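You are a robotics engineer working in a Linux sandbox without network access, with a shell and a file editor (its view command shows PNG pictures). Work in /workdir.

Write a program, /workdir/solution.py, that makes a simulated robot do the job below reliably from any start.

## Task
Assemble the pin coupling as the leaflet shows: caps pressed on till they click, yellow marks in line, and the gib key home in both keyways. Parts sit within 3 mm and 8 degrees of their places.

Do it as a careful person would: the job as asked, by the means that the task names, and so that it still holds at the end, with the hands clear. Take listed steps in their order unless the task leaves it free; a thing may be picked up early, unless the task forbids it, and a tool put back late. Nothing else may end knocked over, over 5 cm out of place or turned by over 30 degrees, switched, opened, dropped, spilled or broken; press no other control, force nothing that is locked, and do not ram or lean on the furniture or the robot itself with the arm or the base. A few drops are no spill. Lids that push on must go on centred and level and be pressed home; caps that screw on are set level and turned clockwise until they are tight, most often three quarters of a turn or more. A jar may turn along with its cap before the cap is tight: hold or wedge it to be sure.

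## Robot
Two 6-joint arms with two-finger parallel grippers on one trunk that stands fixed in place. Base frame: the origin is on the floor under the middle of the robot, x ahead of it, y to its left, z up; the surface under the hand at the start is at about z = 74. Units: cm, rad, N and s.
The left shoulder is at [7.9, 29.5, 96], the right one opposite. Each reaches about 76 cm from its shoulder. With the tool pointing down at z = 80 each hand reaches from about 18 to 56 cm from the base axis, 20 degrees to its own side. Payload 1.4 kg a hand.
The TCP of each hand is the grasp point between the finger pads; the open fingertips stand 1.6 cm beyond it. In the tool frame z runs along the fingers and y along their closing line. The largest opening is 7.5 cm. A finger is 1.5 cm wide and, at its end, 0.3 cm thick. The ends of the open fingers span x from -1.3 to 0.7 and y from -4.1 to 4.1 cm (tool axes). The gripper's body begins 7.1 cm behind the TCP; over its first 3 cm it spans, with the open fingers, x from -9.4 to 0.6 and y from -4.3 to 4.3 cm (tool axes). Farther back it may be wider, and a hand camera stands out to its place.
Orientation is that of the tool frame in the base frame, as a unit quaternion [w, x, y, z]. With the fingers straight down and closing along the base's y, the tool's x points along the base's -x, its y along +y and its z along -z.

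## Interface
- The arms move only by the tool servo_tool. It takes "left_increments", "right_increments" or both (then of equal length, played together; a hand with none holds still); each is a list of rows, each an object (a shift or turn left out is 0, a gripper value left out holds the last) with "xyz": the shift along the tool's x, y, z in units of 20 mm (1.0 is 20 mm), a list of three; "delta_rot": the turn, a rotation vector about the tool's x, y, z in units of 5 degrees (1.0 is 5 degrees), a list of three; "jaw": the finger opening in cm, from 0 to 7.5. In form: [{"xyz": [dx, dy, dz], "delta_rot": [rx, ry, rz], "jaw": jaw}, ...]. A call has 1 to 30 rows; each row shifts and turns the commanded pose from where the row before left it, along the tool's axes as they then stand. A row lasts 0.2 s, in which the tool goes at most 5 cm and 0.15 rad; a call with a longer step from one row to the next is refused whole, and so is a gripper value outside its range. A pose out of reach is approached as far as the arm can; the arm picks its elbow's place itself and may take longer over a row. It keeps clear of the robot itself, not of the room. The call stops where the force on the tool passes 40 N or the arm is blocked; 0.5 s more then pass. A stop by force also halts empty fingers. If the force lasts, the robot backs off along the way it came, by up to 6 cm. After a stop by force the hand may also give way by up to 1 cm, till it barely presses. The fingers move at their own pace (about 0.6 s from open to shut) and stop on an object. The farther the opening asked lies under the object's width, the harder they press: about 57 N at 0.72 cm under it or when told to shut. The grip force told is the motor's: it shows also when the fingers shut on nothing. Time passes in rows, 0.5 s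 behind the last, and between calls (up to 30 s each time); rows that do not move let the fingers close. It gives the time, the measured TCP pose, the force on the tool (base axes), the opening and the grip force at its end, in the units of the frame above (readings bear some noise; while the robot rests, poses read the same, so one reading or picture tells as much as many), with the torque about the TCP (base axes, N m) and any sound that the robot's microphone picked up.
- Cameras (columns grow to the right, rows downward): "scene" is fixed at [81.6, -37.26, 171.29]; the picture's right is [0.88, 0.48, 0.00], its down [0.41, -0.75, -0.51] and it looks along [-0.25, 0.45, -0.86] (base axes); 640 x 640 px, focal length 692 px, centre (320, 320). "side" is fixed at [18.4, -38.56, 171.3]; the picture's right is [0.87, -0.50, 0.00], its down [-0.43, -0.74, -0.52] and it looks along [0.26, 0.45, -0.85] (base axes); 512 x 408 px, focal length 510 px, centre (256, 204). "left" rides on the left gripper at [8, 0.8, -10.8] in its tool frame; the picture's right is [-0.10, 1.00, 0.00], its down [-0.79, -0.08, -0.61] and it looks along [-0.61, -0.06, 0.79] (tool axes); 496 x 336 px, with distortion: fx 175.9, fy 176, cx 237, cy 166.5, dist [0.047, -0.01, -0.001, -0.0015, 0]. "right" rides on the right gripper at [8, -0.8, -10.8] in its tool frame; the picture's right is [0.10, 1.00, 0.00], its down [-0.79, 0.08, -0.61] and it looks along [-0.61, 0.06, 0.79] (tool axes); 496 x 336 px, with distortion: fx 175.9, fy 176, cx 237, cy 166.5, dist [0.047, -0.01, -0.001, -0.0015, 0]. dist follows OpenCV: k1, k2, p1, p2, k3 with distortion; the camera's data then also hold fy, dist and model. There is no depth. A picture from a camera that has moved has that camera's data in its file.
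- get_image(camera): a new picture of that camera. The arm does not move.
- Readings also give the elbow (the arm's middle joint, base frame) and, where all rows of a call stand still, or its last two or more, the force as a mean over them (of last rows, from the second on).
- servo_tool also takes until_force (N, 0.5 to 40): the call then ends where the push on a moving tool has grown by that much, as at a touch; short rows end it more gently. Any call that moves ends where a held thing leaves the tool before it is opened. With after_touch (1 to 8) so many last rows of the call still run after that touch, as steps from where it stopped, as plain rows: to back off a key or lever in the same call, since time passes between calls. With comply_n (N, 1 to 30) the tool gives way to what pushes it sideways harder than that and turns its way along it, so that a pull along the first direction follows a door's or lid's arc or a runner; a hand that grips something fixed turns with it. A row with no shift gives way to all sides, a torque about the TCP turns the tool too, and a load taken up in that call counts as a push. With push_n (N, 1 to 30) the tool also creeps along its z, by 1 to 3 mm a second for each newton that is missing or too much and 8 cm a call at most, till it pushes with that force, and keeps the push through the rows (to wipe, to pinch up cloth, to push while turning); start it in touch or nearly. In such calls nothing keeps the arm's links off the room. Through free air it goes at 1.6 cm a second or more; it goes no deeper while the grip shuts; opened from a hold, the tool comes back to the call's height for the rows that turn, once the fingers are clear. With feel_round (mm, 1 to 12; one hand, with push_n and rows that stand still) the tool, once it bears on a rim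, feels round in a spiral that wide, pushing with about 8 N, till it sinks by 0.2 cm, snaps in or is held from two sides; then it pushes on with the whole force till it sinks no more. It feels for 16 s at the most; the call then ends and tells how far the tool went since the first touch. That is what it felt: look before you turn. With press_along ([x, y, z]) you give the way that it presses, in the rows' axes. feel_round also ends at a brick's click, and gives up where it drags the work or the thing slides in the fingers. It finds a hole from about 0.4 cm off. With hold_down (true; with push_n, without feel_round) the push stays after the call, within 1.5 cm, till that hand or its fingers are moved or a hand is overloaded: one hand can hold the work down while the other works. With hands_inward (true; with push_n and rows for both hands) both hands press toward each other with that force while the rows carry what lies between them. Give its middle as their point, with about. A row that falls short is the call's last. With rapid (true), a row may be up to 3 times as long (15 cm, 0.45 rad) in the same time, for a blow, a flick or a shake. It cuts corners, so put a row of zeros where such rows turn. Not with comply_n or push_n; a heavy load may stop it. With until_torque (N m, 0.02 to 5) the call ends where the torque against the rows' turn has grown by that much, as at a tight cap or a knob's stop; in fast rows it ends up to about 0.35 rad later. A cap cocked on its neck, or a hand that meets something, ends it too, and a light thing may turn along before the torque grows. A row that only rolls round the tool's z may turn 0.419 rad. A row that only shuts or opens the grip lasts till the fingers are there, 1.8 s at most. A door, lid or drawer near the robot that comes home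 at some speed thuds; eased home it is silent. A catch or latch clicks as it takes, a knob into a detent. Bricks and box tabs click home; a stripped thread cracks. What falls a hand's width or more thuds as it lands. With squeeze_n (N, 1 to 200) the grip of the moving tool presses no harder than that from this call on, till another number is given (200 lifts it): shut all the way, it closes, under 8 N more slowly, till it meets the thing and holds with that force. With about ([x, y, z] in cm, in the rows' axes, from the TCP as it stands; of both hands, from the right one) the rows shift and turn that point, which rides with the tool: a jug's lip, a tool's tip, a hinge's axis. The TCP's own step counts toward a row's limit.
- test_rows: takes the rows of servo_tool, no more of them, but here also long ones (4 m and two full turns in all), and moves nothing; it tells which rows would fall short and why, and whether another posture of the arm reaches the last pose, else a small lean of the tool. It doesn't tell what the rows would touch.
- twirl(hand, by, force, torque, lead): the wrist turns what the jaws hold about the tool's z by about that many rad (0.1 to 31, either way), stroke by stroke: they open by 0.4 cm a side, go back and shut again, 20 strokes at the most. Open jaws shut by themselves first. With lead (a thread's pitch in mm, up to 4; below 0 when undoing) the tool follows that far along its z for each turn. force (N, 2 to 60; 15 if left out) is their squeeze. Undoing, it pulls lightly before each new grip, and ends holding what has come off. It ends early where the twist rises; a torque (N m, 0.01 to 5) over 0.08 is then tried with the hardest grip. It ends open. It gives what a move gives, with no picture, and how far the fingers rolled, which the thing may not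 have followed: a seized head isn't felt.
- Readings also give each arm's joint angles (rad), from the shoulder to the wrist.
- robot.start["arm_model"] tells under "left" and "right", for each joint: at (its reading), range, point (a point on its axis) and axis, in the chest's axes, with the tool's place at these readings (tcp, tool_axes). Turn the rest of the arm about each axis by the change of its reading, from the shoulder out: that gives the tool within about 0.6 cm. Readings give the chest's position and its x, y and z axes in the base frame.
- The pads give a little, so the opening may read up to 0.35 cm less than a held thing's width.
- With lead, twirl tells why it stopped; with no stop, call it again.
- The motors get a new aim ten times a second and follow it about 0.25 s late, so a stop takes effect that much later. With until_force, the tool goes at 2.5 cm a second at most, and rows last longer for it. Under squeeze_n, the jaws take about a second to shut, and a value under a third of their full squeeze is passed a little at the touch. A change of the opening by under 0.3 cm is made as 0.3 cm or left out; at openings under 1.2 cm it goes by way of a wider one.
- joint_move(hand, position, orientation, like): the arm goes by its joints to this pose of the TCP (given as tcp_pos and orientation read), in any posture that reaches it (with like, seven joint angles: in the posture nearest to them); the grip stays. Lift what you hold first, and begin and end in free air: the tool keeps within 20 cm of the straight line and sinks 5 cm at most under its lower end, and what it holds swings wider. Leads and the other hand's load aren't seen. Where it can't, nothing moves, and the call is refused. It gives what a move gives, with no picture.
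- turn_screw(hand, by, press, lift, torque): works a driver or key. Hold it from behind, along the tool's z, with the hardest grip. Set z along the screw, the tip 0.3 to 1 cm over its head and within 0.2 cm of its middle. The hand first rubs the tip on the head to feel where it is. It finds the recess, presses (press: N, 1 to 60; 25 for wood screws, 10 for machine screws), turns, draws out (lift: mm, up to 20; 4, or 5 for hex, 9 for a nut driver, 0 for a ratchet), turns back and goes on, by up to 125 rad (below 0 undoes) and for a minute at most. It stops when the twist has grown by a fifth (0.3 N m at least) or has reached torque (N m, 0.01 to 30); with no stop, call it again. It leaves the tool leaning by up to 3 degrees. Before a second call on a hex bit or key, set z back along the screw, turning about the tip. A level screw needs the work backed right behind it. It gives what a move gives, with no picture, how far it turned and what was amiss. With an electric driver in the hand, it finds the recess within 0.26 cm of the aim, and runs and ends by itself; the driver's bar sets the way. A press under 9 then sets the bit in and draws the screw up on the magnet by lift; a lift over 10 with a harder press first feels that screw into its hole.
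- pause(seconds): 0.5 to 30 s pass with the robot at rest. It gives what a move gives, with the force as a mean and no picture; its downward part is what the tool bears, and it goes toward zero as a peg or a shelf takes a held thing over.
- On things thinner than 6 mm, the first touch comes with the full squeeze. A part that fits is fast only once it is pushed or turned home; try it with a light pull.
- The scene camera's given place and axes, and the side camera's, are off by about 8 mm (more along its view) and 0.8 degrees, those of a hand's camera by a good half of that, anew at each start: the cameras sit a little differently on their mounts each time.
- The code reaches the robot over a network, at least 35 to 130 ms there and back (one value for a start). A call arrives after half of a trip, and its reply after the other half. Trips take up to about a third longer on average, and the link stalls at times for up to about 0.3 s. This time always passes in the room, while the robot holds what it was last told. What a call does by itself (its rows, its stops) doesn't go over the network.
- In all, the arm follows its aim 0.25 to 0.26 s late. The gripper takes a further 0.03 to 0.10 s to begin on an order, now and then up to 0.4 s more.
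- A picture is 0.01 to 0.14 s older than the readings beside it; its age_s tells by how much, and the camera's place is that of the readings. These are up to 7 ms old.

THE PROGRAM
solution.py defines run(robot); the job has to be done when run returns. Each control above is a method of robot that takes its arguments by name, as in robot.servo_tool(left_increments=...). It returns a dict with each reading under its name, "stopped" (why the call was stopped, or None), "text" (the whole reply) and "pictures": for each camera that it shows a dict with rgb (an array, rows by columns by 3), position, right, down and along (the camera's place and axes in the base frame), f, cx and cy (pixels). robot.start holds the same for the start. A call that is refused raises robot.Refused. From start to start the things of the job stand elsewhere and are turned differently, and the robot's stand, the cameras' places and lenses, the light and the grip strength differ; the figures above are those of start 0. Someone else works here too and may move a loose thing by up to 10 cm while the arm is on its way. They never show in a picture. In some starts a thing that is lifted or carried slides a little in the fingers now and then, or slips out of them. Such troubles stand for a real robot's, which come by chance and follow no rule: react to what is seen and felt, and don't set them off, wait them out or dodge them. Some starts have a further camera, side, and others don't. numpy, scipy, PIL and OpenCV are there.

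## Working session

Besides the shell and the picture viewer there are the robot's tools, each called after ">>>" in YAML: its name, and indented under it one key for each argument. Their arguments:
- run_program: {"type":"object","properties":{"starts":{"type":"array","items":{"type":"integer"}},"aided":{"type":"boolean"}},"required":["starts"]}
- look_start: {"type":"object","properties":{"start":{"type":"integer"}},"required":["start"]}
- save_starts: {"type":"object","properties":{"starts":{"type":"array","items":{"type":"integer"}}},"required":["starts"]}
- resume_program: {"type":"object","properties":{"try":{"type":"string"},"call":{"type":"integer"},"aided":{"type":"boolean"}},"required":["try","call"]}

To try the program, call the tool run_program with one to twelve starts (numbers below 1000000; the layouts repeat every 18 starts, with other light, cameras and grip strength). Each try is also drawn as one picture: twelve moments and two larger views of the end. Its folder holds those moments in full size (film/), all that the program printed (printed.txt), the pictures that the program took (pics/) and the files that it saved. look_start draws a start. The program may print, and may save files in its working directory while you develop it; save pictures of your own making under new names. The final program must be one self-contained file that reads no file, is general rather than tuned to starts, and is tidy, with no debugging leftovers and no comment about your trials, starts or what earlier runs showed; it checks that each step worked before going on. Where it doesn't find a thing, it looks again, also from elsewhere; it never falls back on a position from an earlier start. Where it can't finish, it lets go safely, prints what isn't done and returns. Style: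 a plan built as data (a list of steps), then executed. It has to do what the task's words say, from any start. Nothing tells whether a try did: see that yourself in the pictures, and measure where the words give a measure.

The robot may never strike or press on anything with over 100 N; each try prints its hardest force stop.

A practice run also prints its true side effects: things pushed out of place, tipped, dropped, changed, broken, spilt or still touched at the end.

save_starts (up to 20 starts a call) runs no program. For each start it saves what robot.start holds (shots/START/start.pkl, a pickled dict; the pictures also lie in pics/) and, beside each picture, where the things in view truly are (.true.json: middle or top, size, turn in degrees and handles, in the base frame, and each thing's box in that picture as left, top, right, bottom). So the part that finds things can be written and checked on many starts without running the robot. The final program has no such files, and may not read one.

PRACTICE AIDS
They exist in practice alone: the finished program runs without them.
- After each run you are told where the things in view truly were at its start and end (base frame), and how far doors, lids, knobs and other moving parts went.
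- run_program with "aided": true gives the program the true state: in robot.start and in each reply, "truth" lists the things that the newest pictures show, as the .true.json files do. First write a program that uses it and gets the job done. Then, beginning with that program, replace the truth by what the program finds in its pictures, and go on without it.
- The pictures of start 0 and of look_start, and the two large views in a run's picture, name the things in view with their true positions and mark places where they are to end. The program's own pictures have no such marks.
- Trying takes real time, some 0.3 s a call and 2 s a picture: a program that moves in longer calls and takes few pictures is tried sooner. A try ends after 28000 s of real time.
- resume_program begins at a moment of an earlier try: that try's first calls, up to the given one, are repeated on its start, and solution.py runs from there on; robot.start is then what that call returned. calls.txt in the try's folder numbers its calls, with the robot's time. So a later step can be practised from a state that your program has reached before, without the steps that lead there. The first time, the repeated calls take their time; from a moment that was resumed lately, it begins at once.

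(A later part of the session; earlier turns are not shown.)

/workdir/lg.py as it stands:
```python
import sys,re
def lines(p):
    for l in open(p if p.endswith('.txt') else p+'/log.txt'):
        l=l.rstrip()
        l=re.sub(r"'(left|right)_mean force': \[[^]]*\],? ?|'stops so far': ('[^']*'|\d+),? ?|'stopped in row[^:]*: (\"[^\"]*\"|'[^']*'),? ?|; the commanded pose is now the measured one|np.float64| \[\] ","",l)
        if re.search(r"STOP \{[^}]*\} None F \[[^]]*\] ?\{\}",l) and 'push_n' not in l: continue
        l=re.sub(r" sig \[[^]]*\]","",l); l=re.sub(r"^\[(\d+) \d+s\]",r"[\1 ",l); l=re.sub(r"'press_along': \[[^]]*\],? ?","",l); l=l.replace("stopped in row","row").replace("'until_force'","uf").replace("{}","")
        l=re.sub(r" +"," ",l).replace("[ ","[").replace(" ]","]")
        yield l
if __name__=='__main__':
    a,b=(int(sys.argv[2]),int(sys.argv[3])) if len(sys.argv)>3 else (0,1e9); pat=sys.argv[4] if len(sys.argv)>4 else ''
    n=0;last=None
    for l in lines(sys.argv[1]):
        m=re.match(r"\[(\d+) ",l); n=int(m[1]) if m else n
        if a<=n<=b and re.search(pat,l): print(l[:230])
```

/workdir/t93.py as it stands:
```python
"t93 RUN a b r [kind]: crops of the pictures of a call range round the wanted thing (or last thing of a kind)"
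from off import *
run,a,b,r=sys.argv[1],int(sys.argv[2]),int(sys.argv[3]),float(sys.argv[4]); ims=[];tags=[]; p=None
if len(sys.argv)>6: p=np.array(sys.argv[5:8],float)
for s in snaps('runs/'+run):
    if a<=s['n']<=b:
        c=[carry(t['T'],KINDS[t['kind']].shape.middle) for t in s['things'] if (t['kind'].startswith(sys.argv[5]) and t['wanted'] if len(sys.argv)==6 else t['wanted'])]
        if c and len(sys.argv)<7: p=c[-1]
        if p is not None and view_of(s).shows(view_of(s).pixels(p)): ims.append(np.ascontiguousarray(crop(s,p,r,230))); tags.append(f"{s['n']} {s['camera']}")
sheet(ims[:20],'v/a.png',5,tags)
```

```bash
cd /workdir; cat p/88_work.py p/90_plan.py
```

```text
# ---------------------------------------------------------------- taking parts and putting them in

LINED_UP = 0.1        # how far beside its seat a part may stand before it is pushed in
HOME = 0.25           # and how far from its place when it is in
PRESS_FORCE = 12.0
TRIES = 16


def centred(hold, grip):
    """A part's pose in the tool frame once the pads have squared and centred it."""
    R = turn(np.cross(grip[:3, 2], unit(grip[:3, 2] * (Y if hold.endwise else 1 - Y)))) @ grip[:3, :3]
    if hold in KEY.holds:
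        face = R[:, abs(R[1]).argmax()]
        R = turn(np.cross(face, np.sign(face[1]) * Y)) @ R
    return pose(carry(grip, hold.pinch) * (1, 0, 1) - R @ hold.pinch, R)


def offset(thing, seat):
    """Where a part's foot stands in a seat's frame."""
    return carry(inv(seat.T), thing.T[:3, 3])


def turn_in(thing, seat):
    return azimuth((inv(seat.T) @ thing.T)[:3, 0])


def has_caught(thing, seat):
    return is_upright(thing.T) and -0.8 < offset(thing, seat)[2] < seat.bite and norm(offset(thing, seat)[:2]) < 0.9


def is_aligned(thing, seat):
    return not thing.kind.keyed or abs(turn_in(thing, seat)) < rad(6)


class Worker:
    def __init__(self, robot):
        self.scene = Scene(robot)
        self.motion = Motion(robot, self.scene)
        self.lookout = Lookout(self.scene, self.motion)
        self.attempt = None     # the hand at work and the pose that it is to go to

    # ---- taking

    def reach_for(self, thing, stance):
        """Brings the open fingers round a part, looking at it on the way."""
        hand, motion = stance.hand, self.motion

        def tool(height=0.0):
            return steadied(hand, shifted(stance.tool(thing.T), height * Z), Z)

        self.attempt = hand, tool()
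        motion.travel(hand, hover_of(hand, tool(), stance.lift), tool(), max(stance.opening, stance.grip.hold.width + 2))
        self.lookout.confirm(hand, thing, 0.6 if is_upright(thing.T) else 0.25)
        motion.line(hand, hover_of(hand, tool(), stance.lift - 0.6), jaw=stance.opening)
        self.lookout.confirm(hand, thing)
        motion.lower(hand, tool(0.3), TOUCH_FORCE + 6, step=0.5)
        for share in (1.0, 0.8, 0.7, 0.7):
            self.scene.look(hand.name, thing)
            miss = (tool() - hand.T)[:3, 3]
            if norm(miss[:2]) < 0.2 and abs(miss[2]) < 0.12:
                break
            motion.line(hand, shifted(tool(), (share - 1) * miss), until_force=TOUCH_FORCE + 6)
        if not thing.depth and 0 < fingertips(tool()) - carry(thing.T, thing.kind.shape.corners)[:, 2].min() < 0.2:
            motion.lower(hand, tool(-0.8), TOUCH_FORCE - 2, step=0.15)
        return norm((hand.T - tool())[:3, 3]) < 0.6

    def grasp(self, thing, stance):
        hand, hold, kind = stance.hand, stance.grip.hold, thing.kind
        if self.reach_for(thing, stance):
            hand.idle = hand.force
            self.motion.jaw(hand, 0, squeeze_n=kind.squeeze)
        if not -kind.give < hand.width - hold.width < 0.12:
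            self.motion.jaw(hand, stance.opening)
            self.motion.rise(hand, 1.0, stance.lift)
            thing.checked = False
            if thing.depth:
                self.scene.lose(thing)
            raise Trouble(f"the fingers missed the {kind.name}")
        thing.rebase(stance.variant)
        slip = (0.08, 1.5) if is_upright(thing.T) else (0.15, 4.0)
        spin = 0.5 + deg(math.sqrt(thing.doubt(hand)[5, 5])) * (kind is not KEY)
        thing.reset(centred(hold, inv(hand.T) @ thing.T), spread_of(0.02, 0.02, 0.02, 0.3, 0.3, spin), hand)
        hand.held, hand.hold, thing.state = thing, hold, "held"
        hand.allow_slip(*slip, 0.05 + 0.05 * hold.width)

    # ---- putting in

    def observe(self, hand, seat, thing):
        """Looks at a part and its seat with the hand's own camera and, at a seat with a rim, with the other's."""
        if hand.held:
            hand.allow_slip(0.015, 0.3)
        stack = [seat.parent] + self.scene.on(seat.parent) * (seat.parent.kind is PIN) if seat.parent else []
        return [self.scene.look(watcher.name, *stack, thing) for watcher in [hand] + [self.motion.other(hand)] * bool(seat.rims)]

    def line_up(self, hand, seat, tool, rim):
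        """Comes down to just over a rim, looking after each step."""
        for height in [1.0] * bool(norm(offset(hand.held, seat)[:2]) > 0.4) + [0.55, 0.5, 0.45]:
            self.motion.line(hand, tool(rim + height), until_force=TOUCH_FORCE + 6)
            self.observe(hand, seat, hand.held)
            if height < 1 and norm(offset(hand.held, seat)[:2]) < LINED_UP:
                break

    def push(self, hand, seat, force, **options):
        self.motion.press(hand, force, seat.T[:3, 2], **options)
        hand.allow_slip(0.05, 1)
        self.observe(hand, seat, hand.held)

    def insert(self, hand, seat, tool, feel):
        """Lowers the held part into a seat, feeling round on a rim if asked to. Returns whether it has caught."""
        thing, last_rim = hand.held, min(seat.rims, default=0.0)
        for rim in seat.rims:
            self.line_up(hand, seat, tool, rim)
        hand.idle = hand.force
        if seat.parent in self.scene.all(BASE, PIN, UPPER):
            self.scene.begun = [(thing.kind, seat)]
        for force in (TOUCH_FORCE, TOUCH_FORCE + 5):
            self.motion.lower(hand, tool(-1.0), force, up=seat.over(1)[:3, 3] - seat.T[:3, 3])
            hand.allow_slip(0.05, 1)
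            self.observe(hand, seat, thing)
            height = (thing.T - seat.T)[2, 3]
            if height < max(seat.bite, HOME) or abs(height - last_rim) < 0.15:
                break
        if seat.rims and not has_caught(thing, seat) and (feel or height < last_rim - 0.15):
            self.push(hand, seat, PRESS_FORCE, feel_round=3)
        return has_caught(thing, seat) or not seat.rims

    def press_home(self, hand, seat):
        clicks, force = self.motion.clicks, max(seat.force, PRESS_FORCE)
        for more in (0, 5) if seat.force or (seat.rims and offset(hand.held, seat)[2] > HOME / 2) else ():
            self.push(hand, seat, force + more)
            if self.motion.clicks > clicks if seat.clicks else offset(hand.held, seat)[2] < HOME / 2:
                break

    def stance_at(self, hand, seat):
        """How a hand can have its part in a seat or, failing that, deep enough to let go of it."""
        grip, most = Grip(hand.hold, hand.held.local), seat.bite - 0.1 if seat.rims else 1.0
        for care, short in [(care, 0.0) for care in CARES] + [(CARES[-1], most / 2), (CARES[-1], most)]:
            stance = Planner(self.scene, hand.held, care).put(hand, grip, seat, short)
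            if stance:
                return stance
        raise Trouble(f"no room to put the {hand.held.kind.name} in as it is held")

    def put(self, hand, seat):
        """Takes the held part to a seat and leaves it there."""
        thing, motion, pushes = hand.held, self.motion, 0

        def tool(height):
            return steadied(hand, seat.over(height) @ stance.variant @ inv(thing.local), thing.local[:3, 3])

        for _ in range(5):
            stance = self.stance_at(hand, seat)
            self.attempt = hand, tool(0)
            motion.travel(hand, hover_of(hand, tool(0), stance.lift), tool(0))
            if seat.rims:
                self.lookout.watch(hand, tool(min(seat.rims)), tool(0))
            self.observe(hand, seat, thing)
            if norm(twist_of(inv(stance.grip.local) @ thing.local) * (1, 1, 1, 3, 3, 0)) > 0.5:
                continue
            if self.insert(hand, seat, tool, feel=pushes > 0):
                self.press_home(hand, seat)
                return self.let_go(hand, seat, stance)
            height, pushes = offset(thing, seat)[2], pushes + 1
            motion.rise(hand, seat.depth + 0.4 - height, max(stance.lift - height, 1.0))
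            hand.allow_slip(0.05, 1, 0.1)
            if pushes == 2:
                self.scene.shunned.append(self.attempt)
            elif pushes > 2:
                break
        raise Trouble(f"the {thing.kind.name} doesn't go in")

    def let_go(self, hand, seat, stance):
        """Opens the fingers, lifts them clear and looks whether the part has stayed."""
        thing, place = hand.held, seat.turned(turn_in(hand.held, seat))
        if seat.lean:
            self.motion.line(hand, place.leant(0.85).over(0.15) @ inv(thing.local), partly=True, until_force=TOUCH_FORCE + 6)
        hand.held, thing.state = None, "loose"
        self.settle(thing, place.leant())
        if seat.parent in self.scene.all(*RACKS):
            seat.parent.loosen(level_spread(seat.parent.T, 0.1, 0.5, 0, 0))
        if seat.parent in self.scene.all(PIN):
            seat.parent.loosen(spread_of(0.01, 0.01, 0, PIN.wobble, PIN.wobble, 0))
        self.motion.jaw(hand, stance.opening)
        self.motion.rise(hand, 1.0, stance.lift)
        thing.checked = is_upright(place.T)
        if thing.checked and not self.has_stayed(hand, thing, place):
            self.scene.lose(thing)
            raise Trouble(f"the {thing.kind.name} hasn't stayed in its place")
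        if thing.checked and thing.kind is SHAFT:
            self.lookout.find_keyway(thing)

    def settle(self, thing, place):
        """Takes a part to be at rest in a place."""
        room = deg(place.lean) / 6
        spread = level_spread(place.T, 0.03 * (1 + room) if place.rims else 0.3, 2 + room, thing.kind.wobble + room, 0.12)
        thing.reset(place.local, spread, place.parent)
        thing.depth = place.depth

    def has_stayed(self, hand, thing, place):
        """Whether a part shows in its place from two sides."""
        own, *others = views = self.observe(hand, place, thing)
        merit = self.judge(views, thing, place)
        if merit > CLEAR_MERIT and all(Search(self.scene, [view], thing).worth()[0] > GOOD_MERIT for view in others):
            return True
        for viewer in islice(self.lookout.circle(thing, thing.middle, azimuth(thing.middle - own.eye)), 2):
            merit = self.judge([self.scene.look(viewer.name, thing)], thing, place)
            if merit > CLEAR_MERIT:
                break
        return merit > DOUBTFUL_MERIT

    def judge(self, views, thing, place):
        """How well some pictures bear out a part in its place, or else leaning, higher up or turned; it is taken to be there."""
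        search = Search(self.scene, views, thing)
        merit = search.worth()[0]
        others = place.leanings() + (place.heights() if merit < SURE_MERIT else [])
        others += [place.turned(quarter * math.pi / 2) for quarter in (1, 2, 3) if thing.kind.mark]
        rival, other = search.best_of(thing.kind, others)
        if rival > max(merit + 0.15, CLEAR_MERIT):
            self.settle(thing, other)
            return rival
        return merit

    def set_down(self, hand):
        """Stands or lays the held part where there is room for it."""
        planner, grip = Planner(self.scene, hand.held), Grip(hand.hold, hand.held.local)
        on_table = [place for place in planner.stands(anyhow=True) if not place.rims]
        for places, short in ((planner.stands(), 0.0), (planner.beds(), 0.0), (on_table + planner.beds(), 1.0)):
            for place in places:
                stance = planner.put(hand, grip, place, short)
                if stance and self.scene.failures(hand, stance.tool(place.T)) < 0.5:
                    return self.put(hand, place)
        raise GiveUp(f"no place for the {hand.held.kind.name}")

    # ---- whole steps

    def choose(self, kind, seat):
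        """A loose part of a kind and its route to a seat. One that lies goes first, while there is most room."""
        scene = self.scene
        self.lookout.check(kind)

        def rank(choice):
            care, thing = choice
            return scene.doubts(thing), care == CARES[-1], is_upright(thing.T), -care, norm(thing.middle - seat.T[:3, 3])

        for care, thing in sorted(product(CARES, [thing for thing in scene.all(kind) if thing.state == "loose"]), key=rank):
            if not thing.turn_known and is_upright(thing.T):
                self.lookout.find_keyway(thing)
            route = Planner(self.scene, thing, care).route(seat)
            if route.pick:
                return thing, route
        return None, None

    def bring(self, thing, route):
        stance = route.pick
        self.grasp(thing, stance)
        self.motion.rise(stance.hand, thing.depth + 0.4, thing.depth + 2, thing.T[:3, 2] if thing.depth else Z)
        self.scene.look(stance.hand.name, thing)
        self.put(stance.hand, route.seat)

    def press_again(self, thing, seat):
        """Grips a part that has caught in its seat anew and presses it on."""
        planner = Planner(self.scene, thing, 0.5)
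        stance = next((pick for pick in planner.picks(thing.T, thing.depth) if planner.put(pick.hand, pick.grip, seat)), None)
        if not stance:
            raise Trouble(f"no room to press the {thing.kind.name} on")
        self.grasp(thing, stance)
        self.press_home(stance.hand, replace(seat, force=max(seat.force, PRESS_FORCE)))
        self.let_go(stance.hand, seat, replace(stance, lift=max(stance.lift, seat.depth + 1.2)))

    def free_hands(self):
        for hand in self.scene.hands.values():
            if hand.held:
                self.set_down(hand)

    def fit_part(self, kind, seat):
        """Brings a part of a kind home in a seat and returns it."""
        clicks, presses, swings = self.motion.clicks, 0, [0.0, 0.5, -0.5]
        self.scene.shunned, self.scene.begun, self.scene.empty = [], [], []
        for _ in range(TRIES):
            try:
                self.attempt = None
                self.free_hands()
                self.lookout.seek_lost()
                thing = next((thing for thing in self.scene.all(kind) if has_caught(thing, seat)), None)
                if thing and not thing.turn_known:
                    self.lookout.find_keyway(thing)
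                if thing and is_aligned(thing, seat):
                    if norm(offset(thing, seat)) < HOME and (not seat.clicks or self.motion.clicks > clicks or presses > 1):
                        thing.state = "seated"
                        thing.attach(seat.parent)
                        return thing
                    presses += 1
                    self.press_again(thing, seat)
                    continue
                thing, route = self.choose(kind, seat)
                if thing and (self.scene.doubts(thing) + len(swings) < 5 or not swings):
                    self.bring(thing, route)
                elif swings:
                    self.lookout.survey(swings.pop(0))
                else:
                    raise GiveUp(f"no {kind.name} can be found or reached")
            except (Trouble, ArithmeticError, ValueError, cv2.error) as trouble:
                print(trouble)
                self.scene.shunned += [self.attempt] * bool(self.attempt)
        raise GiveUp(f"the {kind.name} could not be put in")

    def stand_down(self):
        """Lets go of what is held, over the table if there is no better place, and draws both hands back."""
        for action in (self.free_hands, self.free_hands, self.lay_down, self.motion.park_both):
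            try:
                action()
            except (Trouble, GiveUp) as trouble:
                print(trouble)

    def lay_down(self):
        for hand in self.scene.hands.values():
            if hand.held:
                self.motion.lower(hand, shifted(hand.T, (TABLE - fingertips(hand.T)) * Z), TOUCH_FORCE, step=0.5)
                self.scene.forget(hand.held)
                hand.held = None
                self.motion.jaw(hand, hand.width + 1.5)
                self.motion.rise(hand, 4.0, 6.0)


# ---------------------------------------------------------------- the plan

@dataclass
class Step:
    name: str
    kind: Kind
    on: str          # the step whose part carries it
    at: tuple        # its place in that part's frame
    rims: tuple      # the rest is as in Seat
    bite: float
    force: float = 0.0
    clicks: bool = False


PINS = list(enumerate(sorted(PIN_PLACES), 1))
PLAN = [
    Step("centring piece", CENTRING, "lower half", (0, 0, FLANGE_TOP - 0.6), (0.6,), 0.35),
    *[Step(f"pin {i}", PIN, "lower half", (*at, FLANGE_TOP - 1.3), (1.3,), 1.0) for i, at in PINS],
    *[Step(f"washer {i}", WASHER, f"pin {i}", (0, 0, 1.8), (2.7,), 1.7) for i, _ in PINS],
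    *[Step(f"buffer {i}", BUFFER, f"pin {i}", (0, 0, 2.2), (2.3,), 1.9, 20) for i, _ in PINS],
    *[Step(f"cap {i}", CAP, f"pin {i}", (0, 0, 3.9), (0.6,), 0.45, 25, clicks=True) for i, _ in PINS],
    Step("upper half", UPPER, "lower half", (0, 0, FLANGE_TOP + 1.0), (2.75, 1.5), 1.2),
    Step("shaft", SHAFT, "upper half", (0, 0, 0.6), (2.8,), 2.4),
    Step("gib key", KEY, "upper half", (0, 1.02, HUB_TOP - 2.5), (5.9, 2.5), 2.1, 20),
]


def find_base(worker):
    worker.lookout.first_look()
    for swing in (0.0, 0.5, -0.5):
        worker.lookout.survey(swing)
        if worker.scene.all(BASE):
            return worker.scene.all(BASE)[0]
    raise GiveUp("the lower half can't be found")


def carry_out(worker, step, done):
    seat = Seat(done[step.on], pose(step.at), step.rims, step.bite, step.force, step.clicks)
    done[step.name] = worker.fit_part(step.kind, seat)


def run(robot):
    worker, done = Worker(robot), {}
    try:
        done["lower half"] = find_base(worker)
        for step in PLAN:
            carry_out(worker, step, done)
    except GiveUp as reason:
        print(reason)
    finally:
        worker.stand_down()
        left = [step.name for step in PLAN if step.name not in done]
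        print("Not done: " + ", ".join(left) if left else "The coupling is assembled.")
```

```bash
cd /workdir; python3 lg.py runs/015_start100 562 650 'ROUTE|route|put|grasp|let_go|INSPECTED|miss|jaw' | cut -c1-220 | head -50; grep -n TIPPED p_015/*.py | head
```

```text
[562 INSPECTED ('cap', array([38.31, -3.29, 74.58]), 'axis', array([-0., -0., -1.]), 1.73, [0.91, 0.9, 0.93])
[586 INSPECTED ('cap', array([29.22, -29.02, 74.55]), 'axis', array([0., -0., -1.]), 1.82, [0.94, 0.93, 0.95])
[616 INSPECTED ('cap', array([29.57, -29.05, 74.56]), 'axis', array([0., 0., -1.]), 1.81, [0.94, 0.93, 0.94])
[645 INSPECTED ('cap', array([29.93, -29.3 , 74.56]), 'axis', array([0., 0., 1.]), 1.51, [0.94, 0.91, 0.95])
p_015/76_grips.py:11:TIPPED = 29     # degrees from which a squat part falls back to rest
p_015/76_grips.py:193:        tilts = [tilt for tilt in self.kind.rests if 0 < abs(tilt) < 180] + [90 + TIPPED] * (180 in self.kind.rests)
p_015/76_grips.py:209:        stands = self.stands() + self.on_table([TIPPED] * self.kind.squat, self.free_spots[:3])
```

```bash
cd /workdir; cat p/80_motion.py; cat dev/lay.py; cat t76.py
```

```text
# ---------------------------------------------------------------- moving

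TAKE_UP = rad(0.03)       # a joint's play is taken up for a move longer than this
LEAST_TURN = rad(1.2)     # the wrist's friction swallows a smaller turn
STIFFNESS = 13.0          # N for each cm that the hand is pushed up from its aim
TOUCH_FORCE = 8.0


class Trouble(Exception):
    """A step didn't go as it should."""


class GiveUp(Exception):
    """A step can't be done."""


def rows_through(poses):
    """The rows of servo_tool that lead from the first of some poses through the others."""
    rows = []
    for a, b in zip(poses, poses[1:]):
        step = twist_of(inv(a) @ b)
        n = math.ceil(max(norm(step[:3]) / 4.8, norm(step[3:]) / 0.145, 0.1))
        rows += [{"xyz": (turn(-i * step[3:] / n) @ step[:3] / n / 2).tolist(),
                  "delta_rot": (np.degrees(step[3:]) / n / 5).tolist()} for i in range(n)]
    return rows


def trailing(behind, way, most):
    """How far something that follows the joints loosely is behind them after they have gone a way."""
    for step in np.diff(way, axis=0):
        behind = np.clip(behind + step, -most, most)
    return behind


def steadied(hand, T, point):
    """A tool pose with the hand's present turn if that is too near to mend; a point in its frame keeps its place."""
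    R = hand.T[:3, :3]
    return T if norm(turn_of(R.T @ T[:3, :3])) > LEAST_TURN else pose(carry(T, point) - R @ point, R)


class Motion:
    """Moves the hands to true poses, making up for the arms' errors, play and friction."""

    def __init__(self, robot, scene):
        self.robot, self.scene, self.clicks = robot, scene, 0

    def other(self, hand):
        return next(other for other in self.scene.hands.values() if other is not hand)

    def call(self, hand, rows, **options):
        """Plays some rows and takes in the readings. Returns whether it went unstopped."""
        before = hand.q
        try:
            reply = self.robot.servo_tool(**{hand.name + "_increments": rows}, **options)
        except self.robot.Refused as refusal:
            raise Trouble(f"a move was refused: {refusal}") from None
        for each in self.scene.hands.values():
            each.read(reply)
        self.clicks += any(sound in str(reply.get("heard")) for sound in ("snap", "click"))
        hand.play = trailing(hand.play, [before, hand.q], PLAY)
        hand.lag = np.where(abs(hand.q - before) > TAKE_UP, np.sign(hand.q - before) * LAG, hand.lag)
        hand.stir(hand.q - before, 3 if reply["stopped"] or "push_n" in options else 1)
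        if hand.held and not hand.grips(hand.hold):
            self.scene.lose(hand.held)
            name, hand.held = hand.held.kind.name, None
            raise Trouble(f"the {name} left the fingers")
        return not reply["stopped"]

    def play(self, hand, way, jaw=None, **options):
        """Takes a hand through true joint angles. Returns whether it got there."""
        q, (play, lag), first = hand.true_q, (hand.play, hand.lag), (hand.play, hand.lag)
        readings, aims = [hand.q], [hand.q + lag]
        for target in way:
            sense = np.sign(target - q)
            q, play, lag = np.where(abs(target - q) > TAKE_UP, (target, sense * PLAY, sense * LAG), (q, play, lag))
            readings.append(hand.reading_for(target) + play)
            aims.append(readings[-1] + lag)
        rows = rows_through([chain(hand.side, aim)[0] for aim in aims])
        if jaw is not None:
            rows[0]["jaw"] = float(min(jaw, 7.5))
        if not all(self.call(hand, rows[at:at + 30], **options) for at in range(0, len(rows), 30)):
            return False
        hand.play, hand.lag = trailing(first[0], readings[:-1] + [hand.q], PLAY), trailing(first[1], aims, LAG)
        self.scene.belief.stamp += 1
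        return norm((chain(hand.side, way[-1])[0] - hand.T)[:3, 3]) < 1.5

    def jaw(self, hand, width, **options):
        self.call(hand, [{"jaw": float(min(width, 7.5))}], **options)

    def line(self, hand, *poses, step=1.0, partly=False, **options):
        """Goes straight from pose to pose; if partly, no farther than the arm reaches."""
        way = [q for a, b in zip((hand.T, *poses), poses) for q in straight(hand.side, a, b, step)]
        least = min(-0.035, hand.leeway_at(hand.true_q) - 0.005)
        within = list(takewhile(lambda q: hand.leeway_at(q) > least, way))
        if len(within) < len(way) and not partly:
            raise Trouble(f"the {hand.name} hand can't reach that far")
        return bool(within) and self.play(hand, within, **options)

    def lower(self, hand, T, force, step=0.3, up=Z):
        """Goes level to over a pose and then down to it, unless it touches something first."""
        return self.line(hand, shifted(T, up * (up @ (hand.T - T)[:3, 3])), T, step=step, until_force=force)

    def rise(self, hand, free, height, up=Z):
        """Draws the hand straight up until it is free, and on to a height; a load on it swallows part of a lift."""
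        clear, goal = shifted(hand.T, free * up), hover_of(hand, hand.T, height)
        for _ in range(3):
            self.line(hand, *[clear] * bool(hand.T[2, 3] < clear[2, 3]), goal, step=0.7, partly=True)
            if hand.T[2, 3] > goal[2, 3] - 0.5:
                return

    def press(self, hand, force, up, **options):
        """Pushes down with a force and takes the load off again."""
        self.call(hand, [{"xyz": [0, 0, 0]}] * 5, push_n=force, press_along=(-up @ hand.T[:3, :3]).tolist(), **options)
        load = (hand.force - hand.idle) @ up
        if load > 4:
            self.line(hand, shifted(hand.T, (load - 2) / STIFFNESS * up))

    def travel(self, hand, T, then=None, jaw=None):
        """Goes to a pose by a clear way. The other hand makes room there, and at the pose that comes then."""
        other, needed = self.other(hand), balls_at(hand, T, T if then is None else then)
        for attempt, care in enumerate((1.0, 1.0, 0.5, 0.1)):
            if attempt or balls_gap(other.balls(), needed) < ARM_GAP:
                if not self.park(other, needed, 5.0 * attempt) or attempt > 2:
                    self.park(hand)
                    self.park(other, needed, 5.0 * attempt)
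            way = find_way(Room(self.scene), hand, other, T, max(hand.width, jaw or 0), care)
            if way and self.play(hand, way, jaw):
                return
            needed = np.concatenate([needed, hand.balls()], axis=1)
        raise Trouble(f"no way for the {hand.name} hand")

    def park(self, hand, needed=None, spare=0.0):
        """Draws a hand back, so far that the balls that the other arm needs are free, if it can with some to spare."""
        room = Room(self.scene)
        parks = [(math.inf if needed is None else balls_gap(balls_at(hand, T), needed) - ARM_GAP, T)
                 for T in parks_of(hand.side) if room.hand_gap(T, hand.width) > 1]
        for care, (gap, T) in product(CARES, sorted(parks, key=lambda park: max(spare - park[0], 0))):
            if gap > 0 and norm((hand.T - T)[:3, 3]) < 2:
                return True
            way = gap > 0 and find_way(room, hand, self.other(hand), T, hand.width, care)
            if way:
                return self.play(hand, way)
        return False

    def park_both(self):
        """Returns whether both hands are drawn back."""
        left, right = self.scene.hands.values()
        return (self.park(left) & self.park(right)) or (self.park(left) & self.park(right))
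# Practice exercise: lay a part on its side at a random place, forget it, and let the normal step find and fit it.
PLAN = [s for s in PLAN if s.name in ("centring piece", "pin 1", "pin 2", "washer 1", "buffer 1", "cap 1", "washer 2", "buffer 2", "cap 2", "upper half", "shaft", "gib key")]
LAYS = {"centring piece": [(70,)], "pin 1": [(55,)], "pin 2": [(55,)], "buffer 1": [(68,)], "cap 1": [(68,)], "cap 2": [(68,), (148,)], "shaft": [(60,)], "gib key": [(55,)]}
def _lay(worker, kind, tilts, seat):
    S = worker.scene
    rng = np.random.default_rng(int(abs(S.robot.start["left_tcp_pos"][0]) * 1000) + len(S.things) + DEV["robot"].n)
    worker.lookout.seek_lost()
    loose = sorted([t for t in S.all(kind) if t.state == "loose"], key=lambda t: (is_upright(t.T), norm(t.middle - seat[:3, 3])))
    if not loose or (not is_upright(loose[0].T) and tilts[0] < 100): return
    thing = loose[0]
    if not thing.checked: worker.lookout.inspect(thing); return _lay(worker, kind, tilts, seat)
    planner = Planner(S, thing); picks = planner.picks(thing.T, thing.depth, KEY_SPINS if kind is KEY else None)
    for _ in range(150):
        p = thing.middle + (seat[:3, 3] - thing.middle) * rng.uniform(.1, .9) + np.r_[rng.normal(0, 5, 2), 0]
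        T = resting(kind, p, TABLE, rng.choice(kind.rolls), rng.choice(tilts), rng.uniform(0, 360))
        if Search(S, [], thing).gaps(carry(T, kind.shape.skin)).min() > 0.8 and 24 < p[0] < 66:
            route = planner.leg(picks[:60], Seat(None, T))
            if route.pick:
                log("LAY", kind.name, p, "axis", T[:3, 2])
                worker.bring(thing, route)
                S.lose(thing); h = route.pick.hand
                worker.motion.rise(h, 3, 6)
                log("LAID")
                return
    log("NOLAY")
_carry3 = carry_out
def carry_out(worker, step, done):
    if step.on in done and step.name not in done:
        for tilts in LAYS.get(step.name, ()):
            try: _lay(worker, step.kind, tilts, done[step.on].T)
            except Exception as e:
                if type(e).__name__ == "End": raise
                log("LAYFAIL", repr(e) if isinstance(e, (Trouble, GiveUp)) else traceback.format_exc())
    _carry3(worker, step, done)
"Monte Carlo: is there a route for a part dropped at random?"
from off import *
import glob,random
STEP={'centring piece':'centringpiece','pin':'pin3','washer':'washer2','buffer':'buffer2','cap':'cap2','shaft':'shaft','gib key':'gibkey'}
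def case(name,seed,tilt=None):
    rng=np.random.default_rng(seed); kind=KINDS[name]
    paths=sorted(glob.glob(f'runs/014_*/state_*_{STEP[name]}.pkl')); path=paths[seed%len(paths)]
    W,done=load_pk(path); S=W.scene; S.empty=[]; S.upset=True; S.shunned=[]
    step=[s for s in PLAN if s.name.replace(' ','')==STEP[name]][0]
    seat=Seat(done[step.on],pose(step.at),step.rims,step.bite,step.force,step.clicks)
    th=[t for t in S.all(kind) if t.state=='loose'][0]; a=th.middle
    tilts=[t for t in kind.rests if t] or [0]
    while True:
        p=a+(seat.T[:3,3]-a)*rng.uniform(.1,.9)+np.r_[rng.normal(0,4,2),0]
        T=resting(kind,p,TABLE,rng.choice(kind.rolls),tilt if tilt is not None else tilts[rng.integers(len(tilts))],rng.uniform(0,360))
        if Search(S,[],th).gaps(carry(T,kind.shape.skin)).min()>0 and 22<p[0]<72: break
    th.reset(T,level_spread(T,.1,2)); th.depth=0; th.turn_known=kind is not SHAFT; th.merit=1.6
    return S,th,seat,path
if __name__=='__main__':
  for name in sys.argv[2:]:
    name,_,tilt=name.partition('@'); res=[]; t0=time.time()
    for seed in range(int(sys.argv[1])):
        S,th,seat,path=case(name,seed,float(tilt) if tilt else None); r='-'
        for care in CARES:
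            P=Planner(S,th,care); route=P.route(seat)
            if route.pick:
                r=('D' if route.seat is seat else 'S' if is_upright(route.seat.T) else 'B')+{1.0:'',.5:"'",.1:'"'}[care]; break
        else:
            r='x' if not P.picks(th.T,0) else 'n'
            r+=f"({seed}:{th.middle[0]:.0f},{th.middle[1]:.0f} g{Search(S,[],th).gaps(carry(th.T,th.kind.shape.skin)).min():.1f})"
        res.append(r)
    print(name,tilt,'%.0fs'%(time.time()-t0),' '.join(res),flush=True)
```

```bash
cd /workdir; python3 lg.py runs/015_start100 562 590 | cut -c1-200 | head -40; python3 t93.py runs/015_start100 570 583 2.5 cap 2>&1 | tail -2
```

```text
[562 forget cap [38.33 -3.25 75.12]
[562 INSPECTED ('cap', array([38.31, -3.29, 74.58]), 'axis', array([-0., -0., -1.]), 1.73, [0.91, 0.9, 0.93])
[562 PICK cap [38.31 -3.29 75.13] lying right tilt 33 head 43 open 3.0 cost 1.2
[564 confirm [38.33 -3.2 75.13] rate/sur (0.83, 1.4)
[566 confirm [38.35 -3.2 75.12] rate/sur (0.83, 1.7)
[571 STOP {uf: 6.0} row 4 (right hand): force F [1.2 0.7 4.]
[572 picked w 1.51 F 34.9 grip err mm/deg [-0.15 0.14 1.19 0.06 0.05 0.58]
[574 PUT cap [30.24 -27.58 75.22] () None
[576 obs off [2.8 1.74 28.28] lean 0.6 cap:0.70/1
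[577 STOP {uf: 8.0} row 15 (right hand): force F [1.6 1.5 -1.]
[578 obs off [-2.38 -1.57 -1.64] lean 0.7 cap:0.71/0
[578 insert -> True {'feel': False}
[586 forget cap [30.24 -27.58 75.22]
[586 INSPECTED ('cap', array([29.22, -29.02, 74.55]), 'axis', array([0., -0., -1.]), 1.82, [0.94, 0.93, 0.95])
[586 PICK cap [29.22 -29.02 75.1] lying right tilt 33 head 66 open 3.0 cost 1.6
[589 confirm [29.3 -28.88 75.1] rate/sur (0.89, 1.0)
         ~~~~^^^^^^^^^^^^^^^^^^^^^^
FileNotFoundError: [Errno 2] No such file or directory: 'runs/runs/015_start100/rec.pkl'
```

```bash
cd /workdir; grep -n "def allow_slip" -A14 p/60_belief.py; grep -n "def loosen" -B1 -A8 p/60_belief.py; grep -n "def grips" -A6 p/60_belief.py; grep -n "def level_spread" -A10 p/10_geo.py; grep -n "def spread_in" -A6 p/10_geo.py;  grep -n "def tilt_of" -A5 p/*.py; grep -n "CARES" p/74_room.py; grep -n "def hand_points" -A6 p/*.py; grep -n "squat\|TIPPED" p/*.py dev/*.py
```

```text
207:    def allow_slip(self, shift, angle, along_sight=0.0):
208-        """The held part may have slid and turned between the pads, and more so where the hand's camera can't tell."""
209-        pads = inv(self.held.local) @ pose(carry(self.held.local, self.hold.pinch))
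210-        sight = np.r_[along_sight * unit(carry(inv(self.held.local), self.camera.local[:3, 3]) - self.hold.pinch), 0, 0, 0]
211-        self.held.loosen(spread_in(pads, spread_of(shift, 0.1 * shift, shift, 0.1 * angle, angle, 0.1 * angle)) + np.outer(sight, sight))
212-
213-
214-def arm_balls(side, q):
215-    """Balls that take in an arm: x, y, z and radius."""
216-    tool, places, axes = chain(side, q)
217-    links = [(places[1], places[2], 4.5), (places[2], places[3], 5.5), (places[3], places[4], 5.0),
218-             (places[4], carry(tool, (-4.4, 0, -7)), 5.5)]
219-    balls = [np.r_[a + (b - a) * s, r] for a, b, r in links for s in np.linspace(0, 1, int(norm(b - a) / 4) + 2)]
220-    hand = [(-1.5, 0, -2, 3.8), (-4.4, 4, -6.5, 4.5), (-4.4, -4, -6.5, 4.5), (3.5, 0, -12, 1.8), (8.4, 0, -11.8, 2.5)]
221-    balls.append(np.r_[places[4] + WRIST_MOTOR * axes[4], 3.5])
22-
23:    def loosen(self, at, spread, keep=1.0):
24-        self.P[at] *= np.reshape(keep, (-1, 1))
25-        self.P[:, at] *= keep
26-        self.P[np.ix_(at, at)] += spread
27-
28-    def recast(self, at, A):
29-        """These errors are A times all the errors from now on."""
30-        self.P[at] = A @ self.P
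31-        self.P[:, at] = self.P @ A.T
--
88-
89:    def loosen(self, spread):
90-        self.belief.loosen(self.at, spread)
91-
92-    def rebase(self, V):
93-        """The pose V in this frame is the frame from now on."""
94-        self.belief.recast(self.at, adjoint(inv(V)) @ np.eye(len(self.belief.P))[self.at])
95-        self.local = self.local @ V
96-        self.belief.stamp += 1
97-
199:    def grips(self, hold):
200-        return 0.7 * hold.width - 0.2 < self.width < hold.width + 0.3
201-
202-    def balls(self, q=None):
203-        """The balls round the arm at true joint angles, and round where its motors then put it."""
204-        q = self.true_q if q is None else q
205-        return np.array([arm_balls(self.side, q), arm_balls(self.side, q - self.shares @ self.errors)])
91:def level_spread(T, shift, yaw, lean=0.15, rise=0.015):
92-    """The spread, in the frame T, of a thing that may be shifted and turned on a level ground."""
93-    return spread_in(pose(R=T[:3, :3].T), spread_of(shift, shift, rise, lean, lean, yaw))
94-
95-
96-@lru_cache(maxsize=300)
97-def disc(radius, step):
98-    """The points of a square grid that lie in a circle."""
99-    g = np.arange(-int(radius / step), int(radius / step) + 1) * step
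100-    points = np.stack(np.meshgrid(g, g), -1).reshape(-1, 2)
101-    return points[norm(points, axis=1) <= radius + 1e-9]
86:def spread_in(T, spread):
87-    """The covariance of a twist in the frame T, as one in T's parent frame."""
88-    return adjoint(T) @ spread @ adjoint(T).T
89-
90-
91-def level_spread(T, shift, yaw, lean=0.15, rise=0.015):
92-    """The spread, in the frame T, of a thing that may be shifted and turned on a level ground."""
p/20_kin.py:56:def tilt_of(T):
p/20_kin.py-57-    return math.atan2(-T[2, 0], -T[2, 2])
p/20_kin.py-58-
p/20_kin.py-59-
p/20_kin.py-60-def sag_rates(places, axes, tool, load):
p/20_kin.py-61-    """The torque of the arm's weight and its load on joints 2 to 5, each as a share of its usual size."""
9:CARES = (1.0, 0.5, 0.1)       # shares of the usual room round the hand and its joints, to be tried in turn
p/74_room.py:38:def hand_points(width):
p/74_room.py-39-    return hand_skin()[:, :3] + np.outer(hand_skin()[:, 3] * width / 2, Y)
p/74_room.py-40-
p/74_room.py-41-
p/74_room.py-42-def balls_gap(ours, theirs):
p/74_room.py-43-    return min((cdist(a[:, :3], b[:, :3]) - a[:, 3:] - b[:, 3]).min() for a, b in zip(ours, theirs))
p/74_room.py-44-
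p/40_parts.py:109:    squat: bool = False      # let go of at a slant, it comes to stand
p/40_parts.py:140:BUFFER = Kind("buffer", ring(1.6, 0.51, 0.14, 0.5), "dark", 4, rests=(0, 90), two_way=True, squat=True,
p/40_parts.py:142:CAP = Kind("cap", cap(), "red", 4, rests=(0, 90, 180), squat=True, ends=((0, -1, True), (1.1, 1, False)),
p/76_grips.py:11:TIPPED = 29     # degrees from which a squat part falls back to rest
p/76_grips.py:194:        tilts = [tilt for tilt in self.kind.rests if 0 < abs(tilt) < 180] + [90 + TIPPED] * (180 in self.kind.rests)
p/76_grips.py:210:        stands = self.stands() + self.on_table([TIPPED] * self.kind.squat, self.free_spots[:3])
```

```bash
cd /workdir; python3 t97.py shaft 98 | cut -c1-1500 | head -30; grep -n -i "slid" runs/015_start98/log.txt | cut -c1-160 | head
```

```text
98 
  633 LAY az 0.5 633:pick(l t-5 o3.4) putT STEP I(0.,1.59) 669:pickL(l t46 o3.4) SLIP putT 693!hasn't stayed in its 697!no way for right hand I(0.,1.58) 707:pickL(l t46 o3.4) putT 729:pick(r t33 o3.4) 729!no way for right hand 729:pick(l t33 o3.4) SLIP put t34/workdir/t97.py:13: FutureWarning: Possible nested set at position 20
  f=lambda p:(re.search(p,rest) or [0,''])[1]
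```

```bash
cd /workdir; python3 lg.py runs/015_start98 669 760 | cut -c1-170 | head -60
```

```text
[669 forget shaft [40.61 4.97 74.96]
[669 INSPECTED ('shaft', array([42.97, 2.99, 75.01]), 'axis', array([-0.78, 0.62, 0.]), 1.59, [0.7, 0.81, 0.76])
[669 PICK shaft [45.39 1.06 75.01] lying left tilt 46 head -39 open 3.4 cost 0.9
[671 confirm [45.38 1.12 75.01] rate/sur (0.71, 0.1)
[673 confirm [45.38 1.12 75.02] rate/sur (0.68, 0.5)
[678 picked w 1.88 F 60.1 grip err mm/deg [-0.42 0. 0.32 -0. 0.48 -0.18]
[680 SLIP shaft own
[680 PUT shaft [36. 28. 74.] () None
[682 obs off [5.56 -6.81 30.26] lean 2.8 yaw 0.5 sha:0.46/1
[683 STOP {uf: 8.0} row 14 (left hand): force F [3.3 -3.4 4.2]
[684 obs off [1.55 1.94 8.72] lean 1.7 yaw -0.7 sha:0.46/2
[685 STOP {uf: 13.0} row 6 (left hand): force F [1.3 -2.1 2.2]
[686 obs off [-0.07 0.96 7.12] lean 0.2 yaw -0.2 sha:0.43/1
[686 insert -> True {'feel': False}
[689 obs off [0. 0. 0.] lean 0.0 yaw 0.0
[689 judge -0.08 [-0.08] at [0. 0. 0.] lean 0
[691 judge -0.07 [-0.07] at [0. 0. 0.] lean 0
[693 judge -0.08 [-0.08] at [0. 0. 0.] lean 0
[693 forget shaft [36. 28. 74.]
[693 TROUBLE the shaft hasn't stayed in its place
[697 TROUBLE no way for the right hand
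[700 forget pin [38.58 19.58 75.05]
[700 forget pin [50.13 21.18 75.93]
[700 FOUND ('shaft', array([38.2 , 32.3 , 74.99]), 'axis', array([0.8, 0.6, -0.]), 1.49, [0.6, 0.7, 0.64])
[700 SEARCHED [('lower ', [40, -15], 1.7), ('leafle', [64, -13], 1.7), ('pin ra', [26, 11], 1.9), ('washer', [35, 11], 1.9), ('key ra', [48, 12], 1.9), ('washer', [35, 13
[707 forget shaft [35.73 30.42 74.99]
[707 INSPECTED ('shaft', array([38.23, 32.28, 75.]), 'axis', array([0.8 , 0.61, 0.]), 1.58, [0.73, 0.77, 0.89])
[707 PICK shaft [35.76 30.4 75.] lying left tilt 46 head 37 open 3.4 cost 1.4
[709 confirm [36. 30.33 75.01] rate/sur (0.8, 1.6)
[711 confirm [35.98 30.33 75.] rate/sur (0.75, 1.8)
[716 picked w 1.88 F 60.0 grip err mm/deg [0.49 -0. 1.61 -0. -0.47 0.32]
[718 PUT shaft [28. 26. 74.] () None
[720 obs off [6.19 -0.55 31.3] lean 2.2 yaw 0.0 sha:0.58/0
[721 STOP {uf: 8.0} row 16 (left hand): force F [2.6 -2.6 1.6]
[722 obs off [-0.94 0.61 1.06] lean 0.3 yaw -0.6 sha:0.44/0
[722 insert -> True {'feel': False}
[725 obs off [-1.81 0.89 -0.11] lean 0.2 yaw -1.4 sha:0.59/2
[725 judge 1.59 [1.59] at [-1.67 -1.14 -0.11] lean 0
[727 confirm [27.91 26.09 74.06] rate/sur (0.63, 0.9)
[729 confirm [27.88 26.09 74.09] rate/sur (0.42, 0.3)
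[729 KEYWAY -86.0 base -88.6
[729 PICK shaft [27.88 26.09 74.09] right tilt 33 head 64 open 3.4 cost 1.1
[729 TROUBLE no way for the right hand
[729 PICK shaft [27.88 26.09 74.09] left tilt 33 head -71 open 3.4 cost 0.7
[731 confirm [27.88 26.07 74.11] rate/sur (0.68, 0.3)
[733 confirm [27.87 26.09 74.13] rate/sur (0.65, 0.5)
[738 picked w 1.9 F 59.9 grip err mm/deg [0.07 -0.25 0.71 -0.28 -0.08 -0.4]
[740 SLIP shaft own
[740 PUT shaft [40.27 -15.36 80.84] (2.8,) upper half
[742 watch from [-21.93 -19.44 20.02] left tilt 34 head -72
[744 obs off [5.61 0.85 39.48] lean 1.0 yaw 2.6 low:0.72/1 upp:0.75/17 sha:0.61/2 | low:0.73/1 upp:0.66/0 sha:0.70/5
[747 obs off [-0.19 1.17 37.26] lean 0.2 yaw 1.8 low:0.74/1 upp:0.75/16 sha:0.62/1 | low:0.74/1 upp:0.66/0 sha:0.73/2
[750 obs off [0.96 1.78 33.15] lean 0.1 yaw 0.8 low:0.74/2 upp:0.75/21 sha:0.63/1 | low:0.73/1 upp:0.66/0 sha:0.66/1
[753 obs off [0.93 0.49 33.07] lean 0.1 yaw 1.4 low:0.76/1 upp:0.75/9 sha:0.65/1 | low:0.74/1 upp:0.66/0 sha:0.66/1
[754 STOP {uf: 8.0} row 15 (left hand): force F [3.7 -3. 4.8]
[756 obs off [-0.25 -0.2 0.02] lean 0.8 yaw -0.0 low:0.82/1 upp:0.74/2 sha:0.51/0 | low:0.74/1 upp:0.66/2 sha:0.46/5
[756 insert -> True {'feel': False}
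[760 obs off [-0.11 0.01 0.4] lean 0.1 yaw 0.4 low:0.79/1 upp:0.73/3 sha:0.56/1 | low:0.73/1 upp:0.64/1 sha:0.61/1
[760 judge 1.56 [1.55, 1.6] at [0.12 -0.01 0.4] lean 0
```

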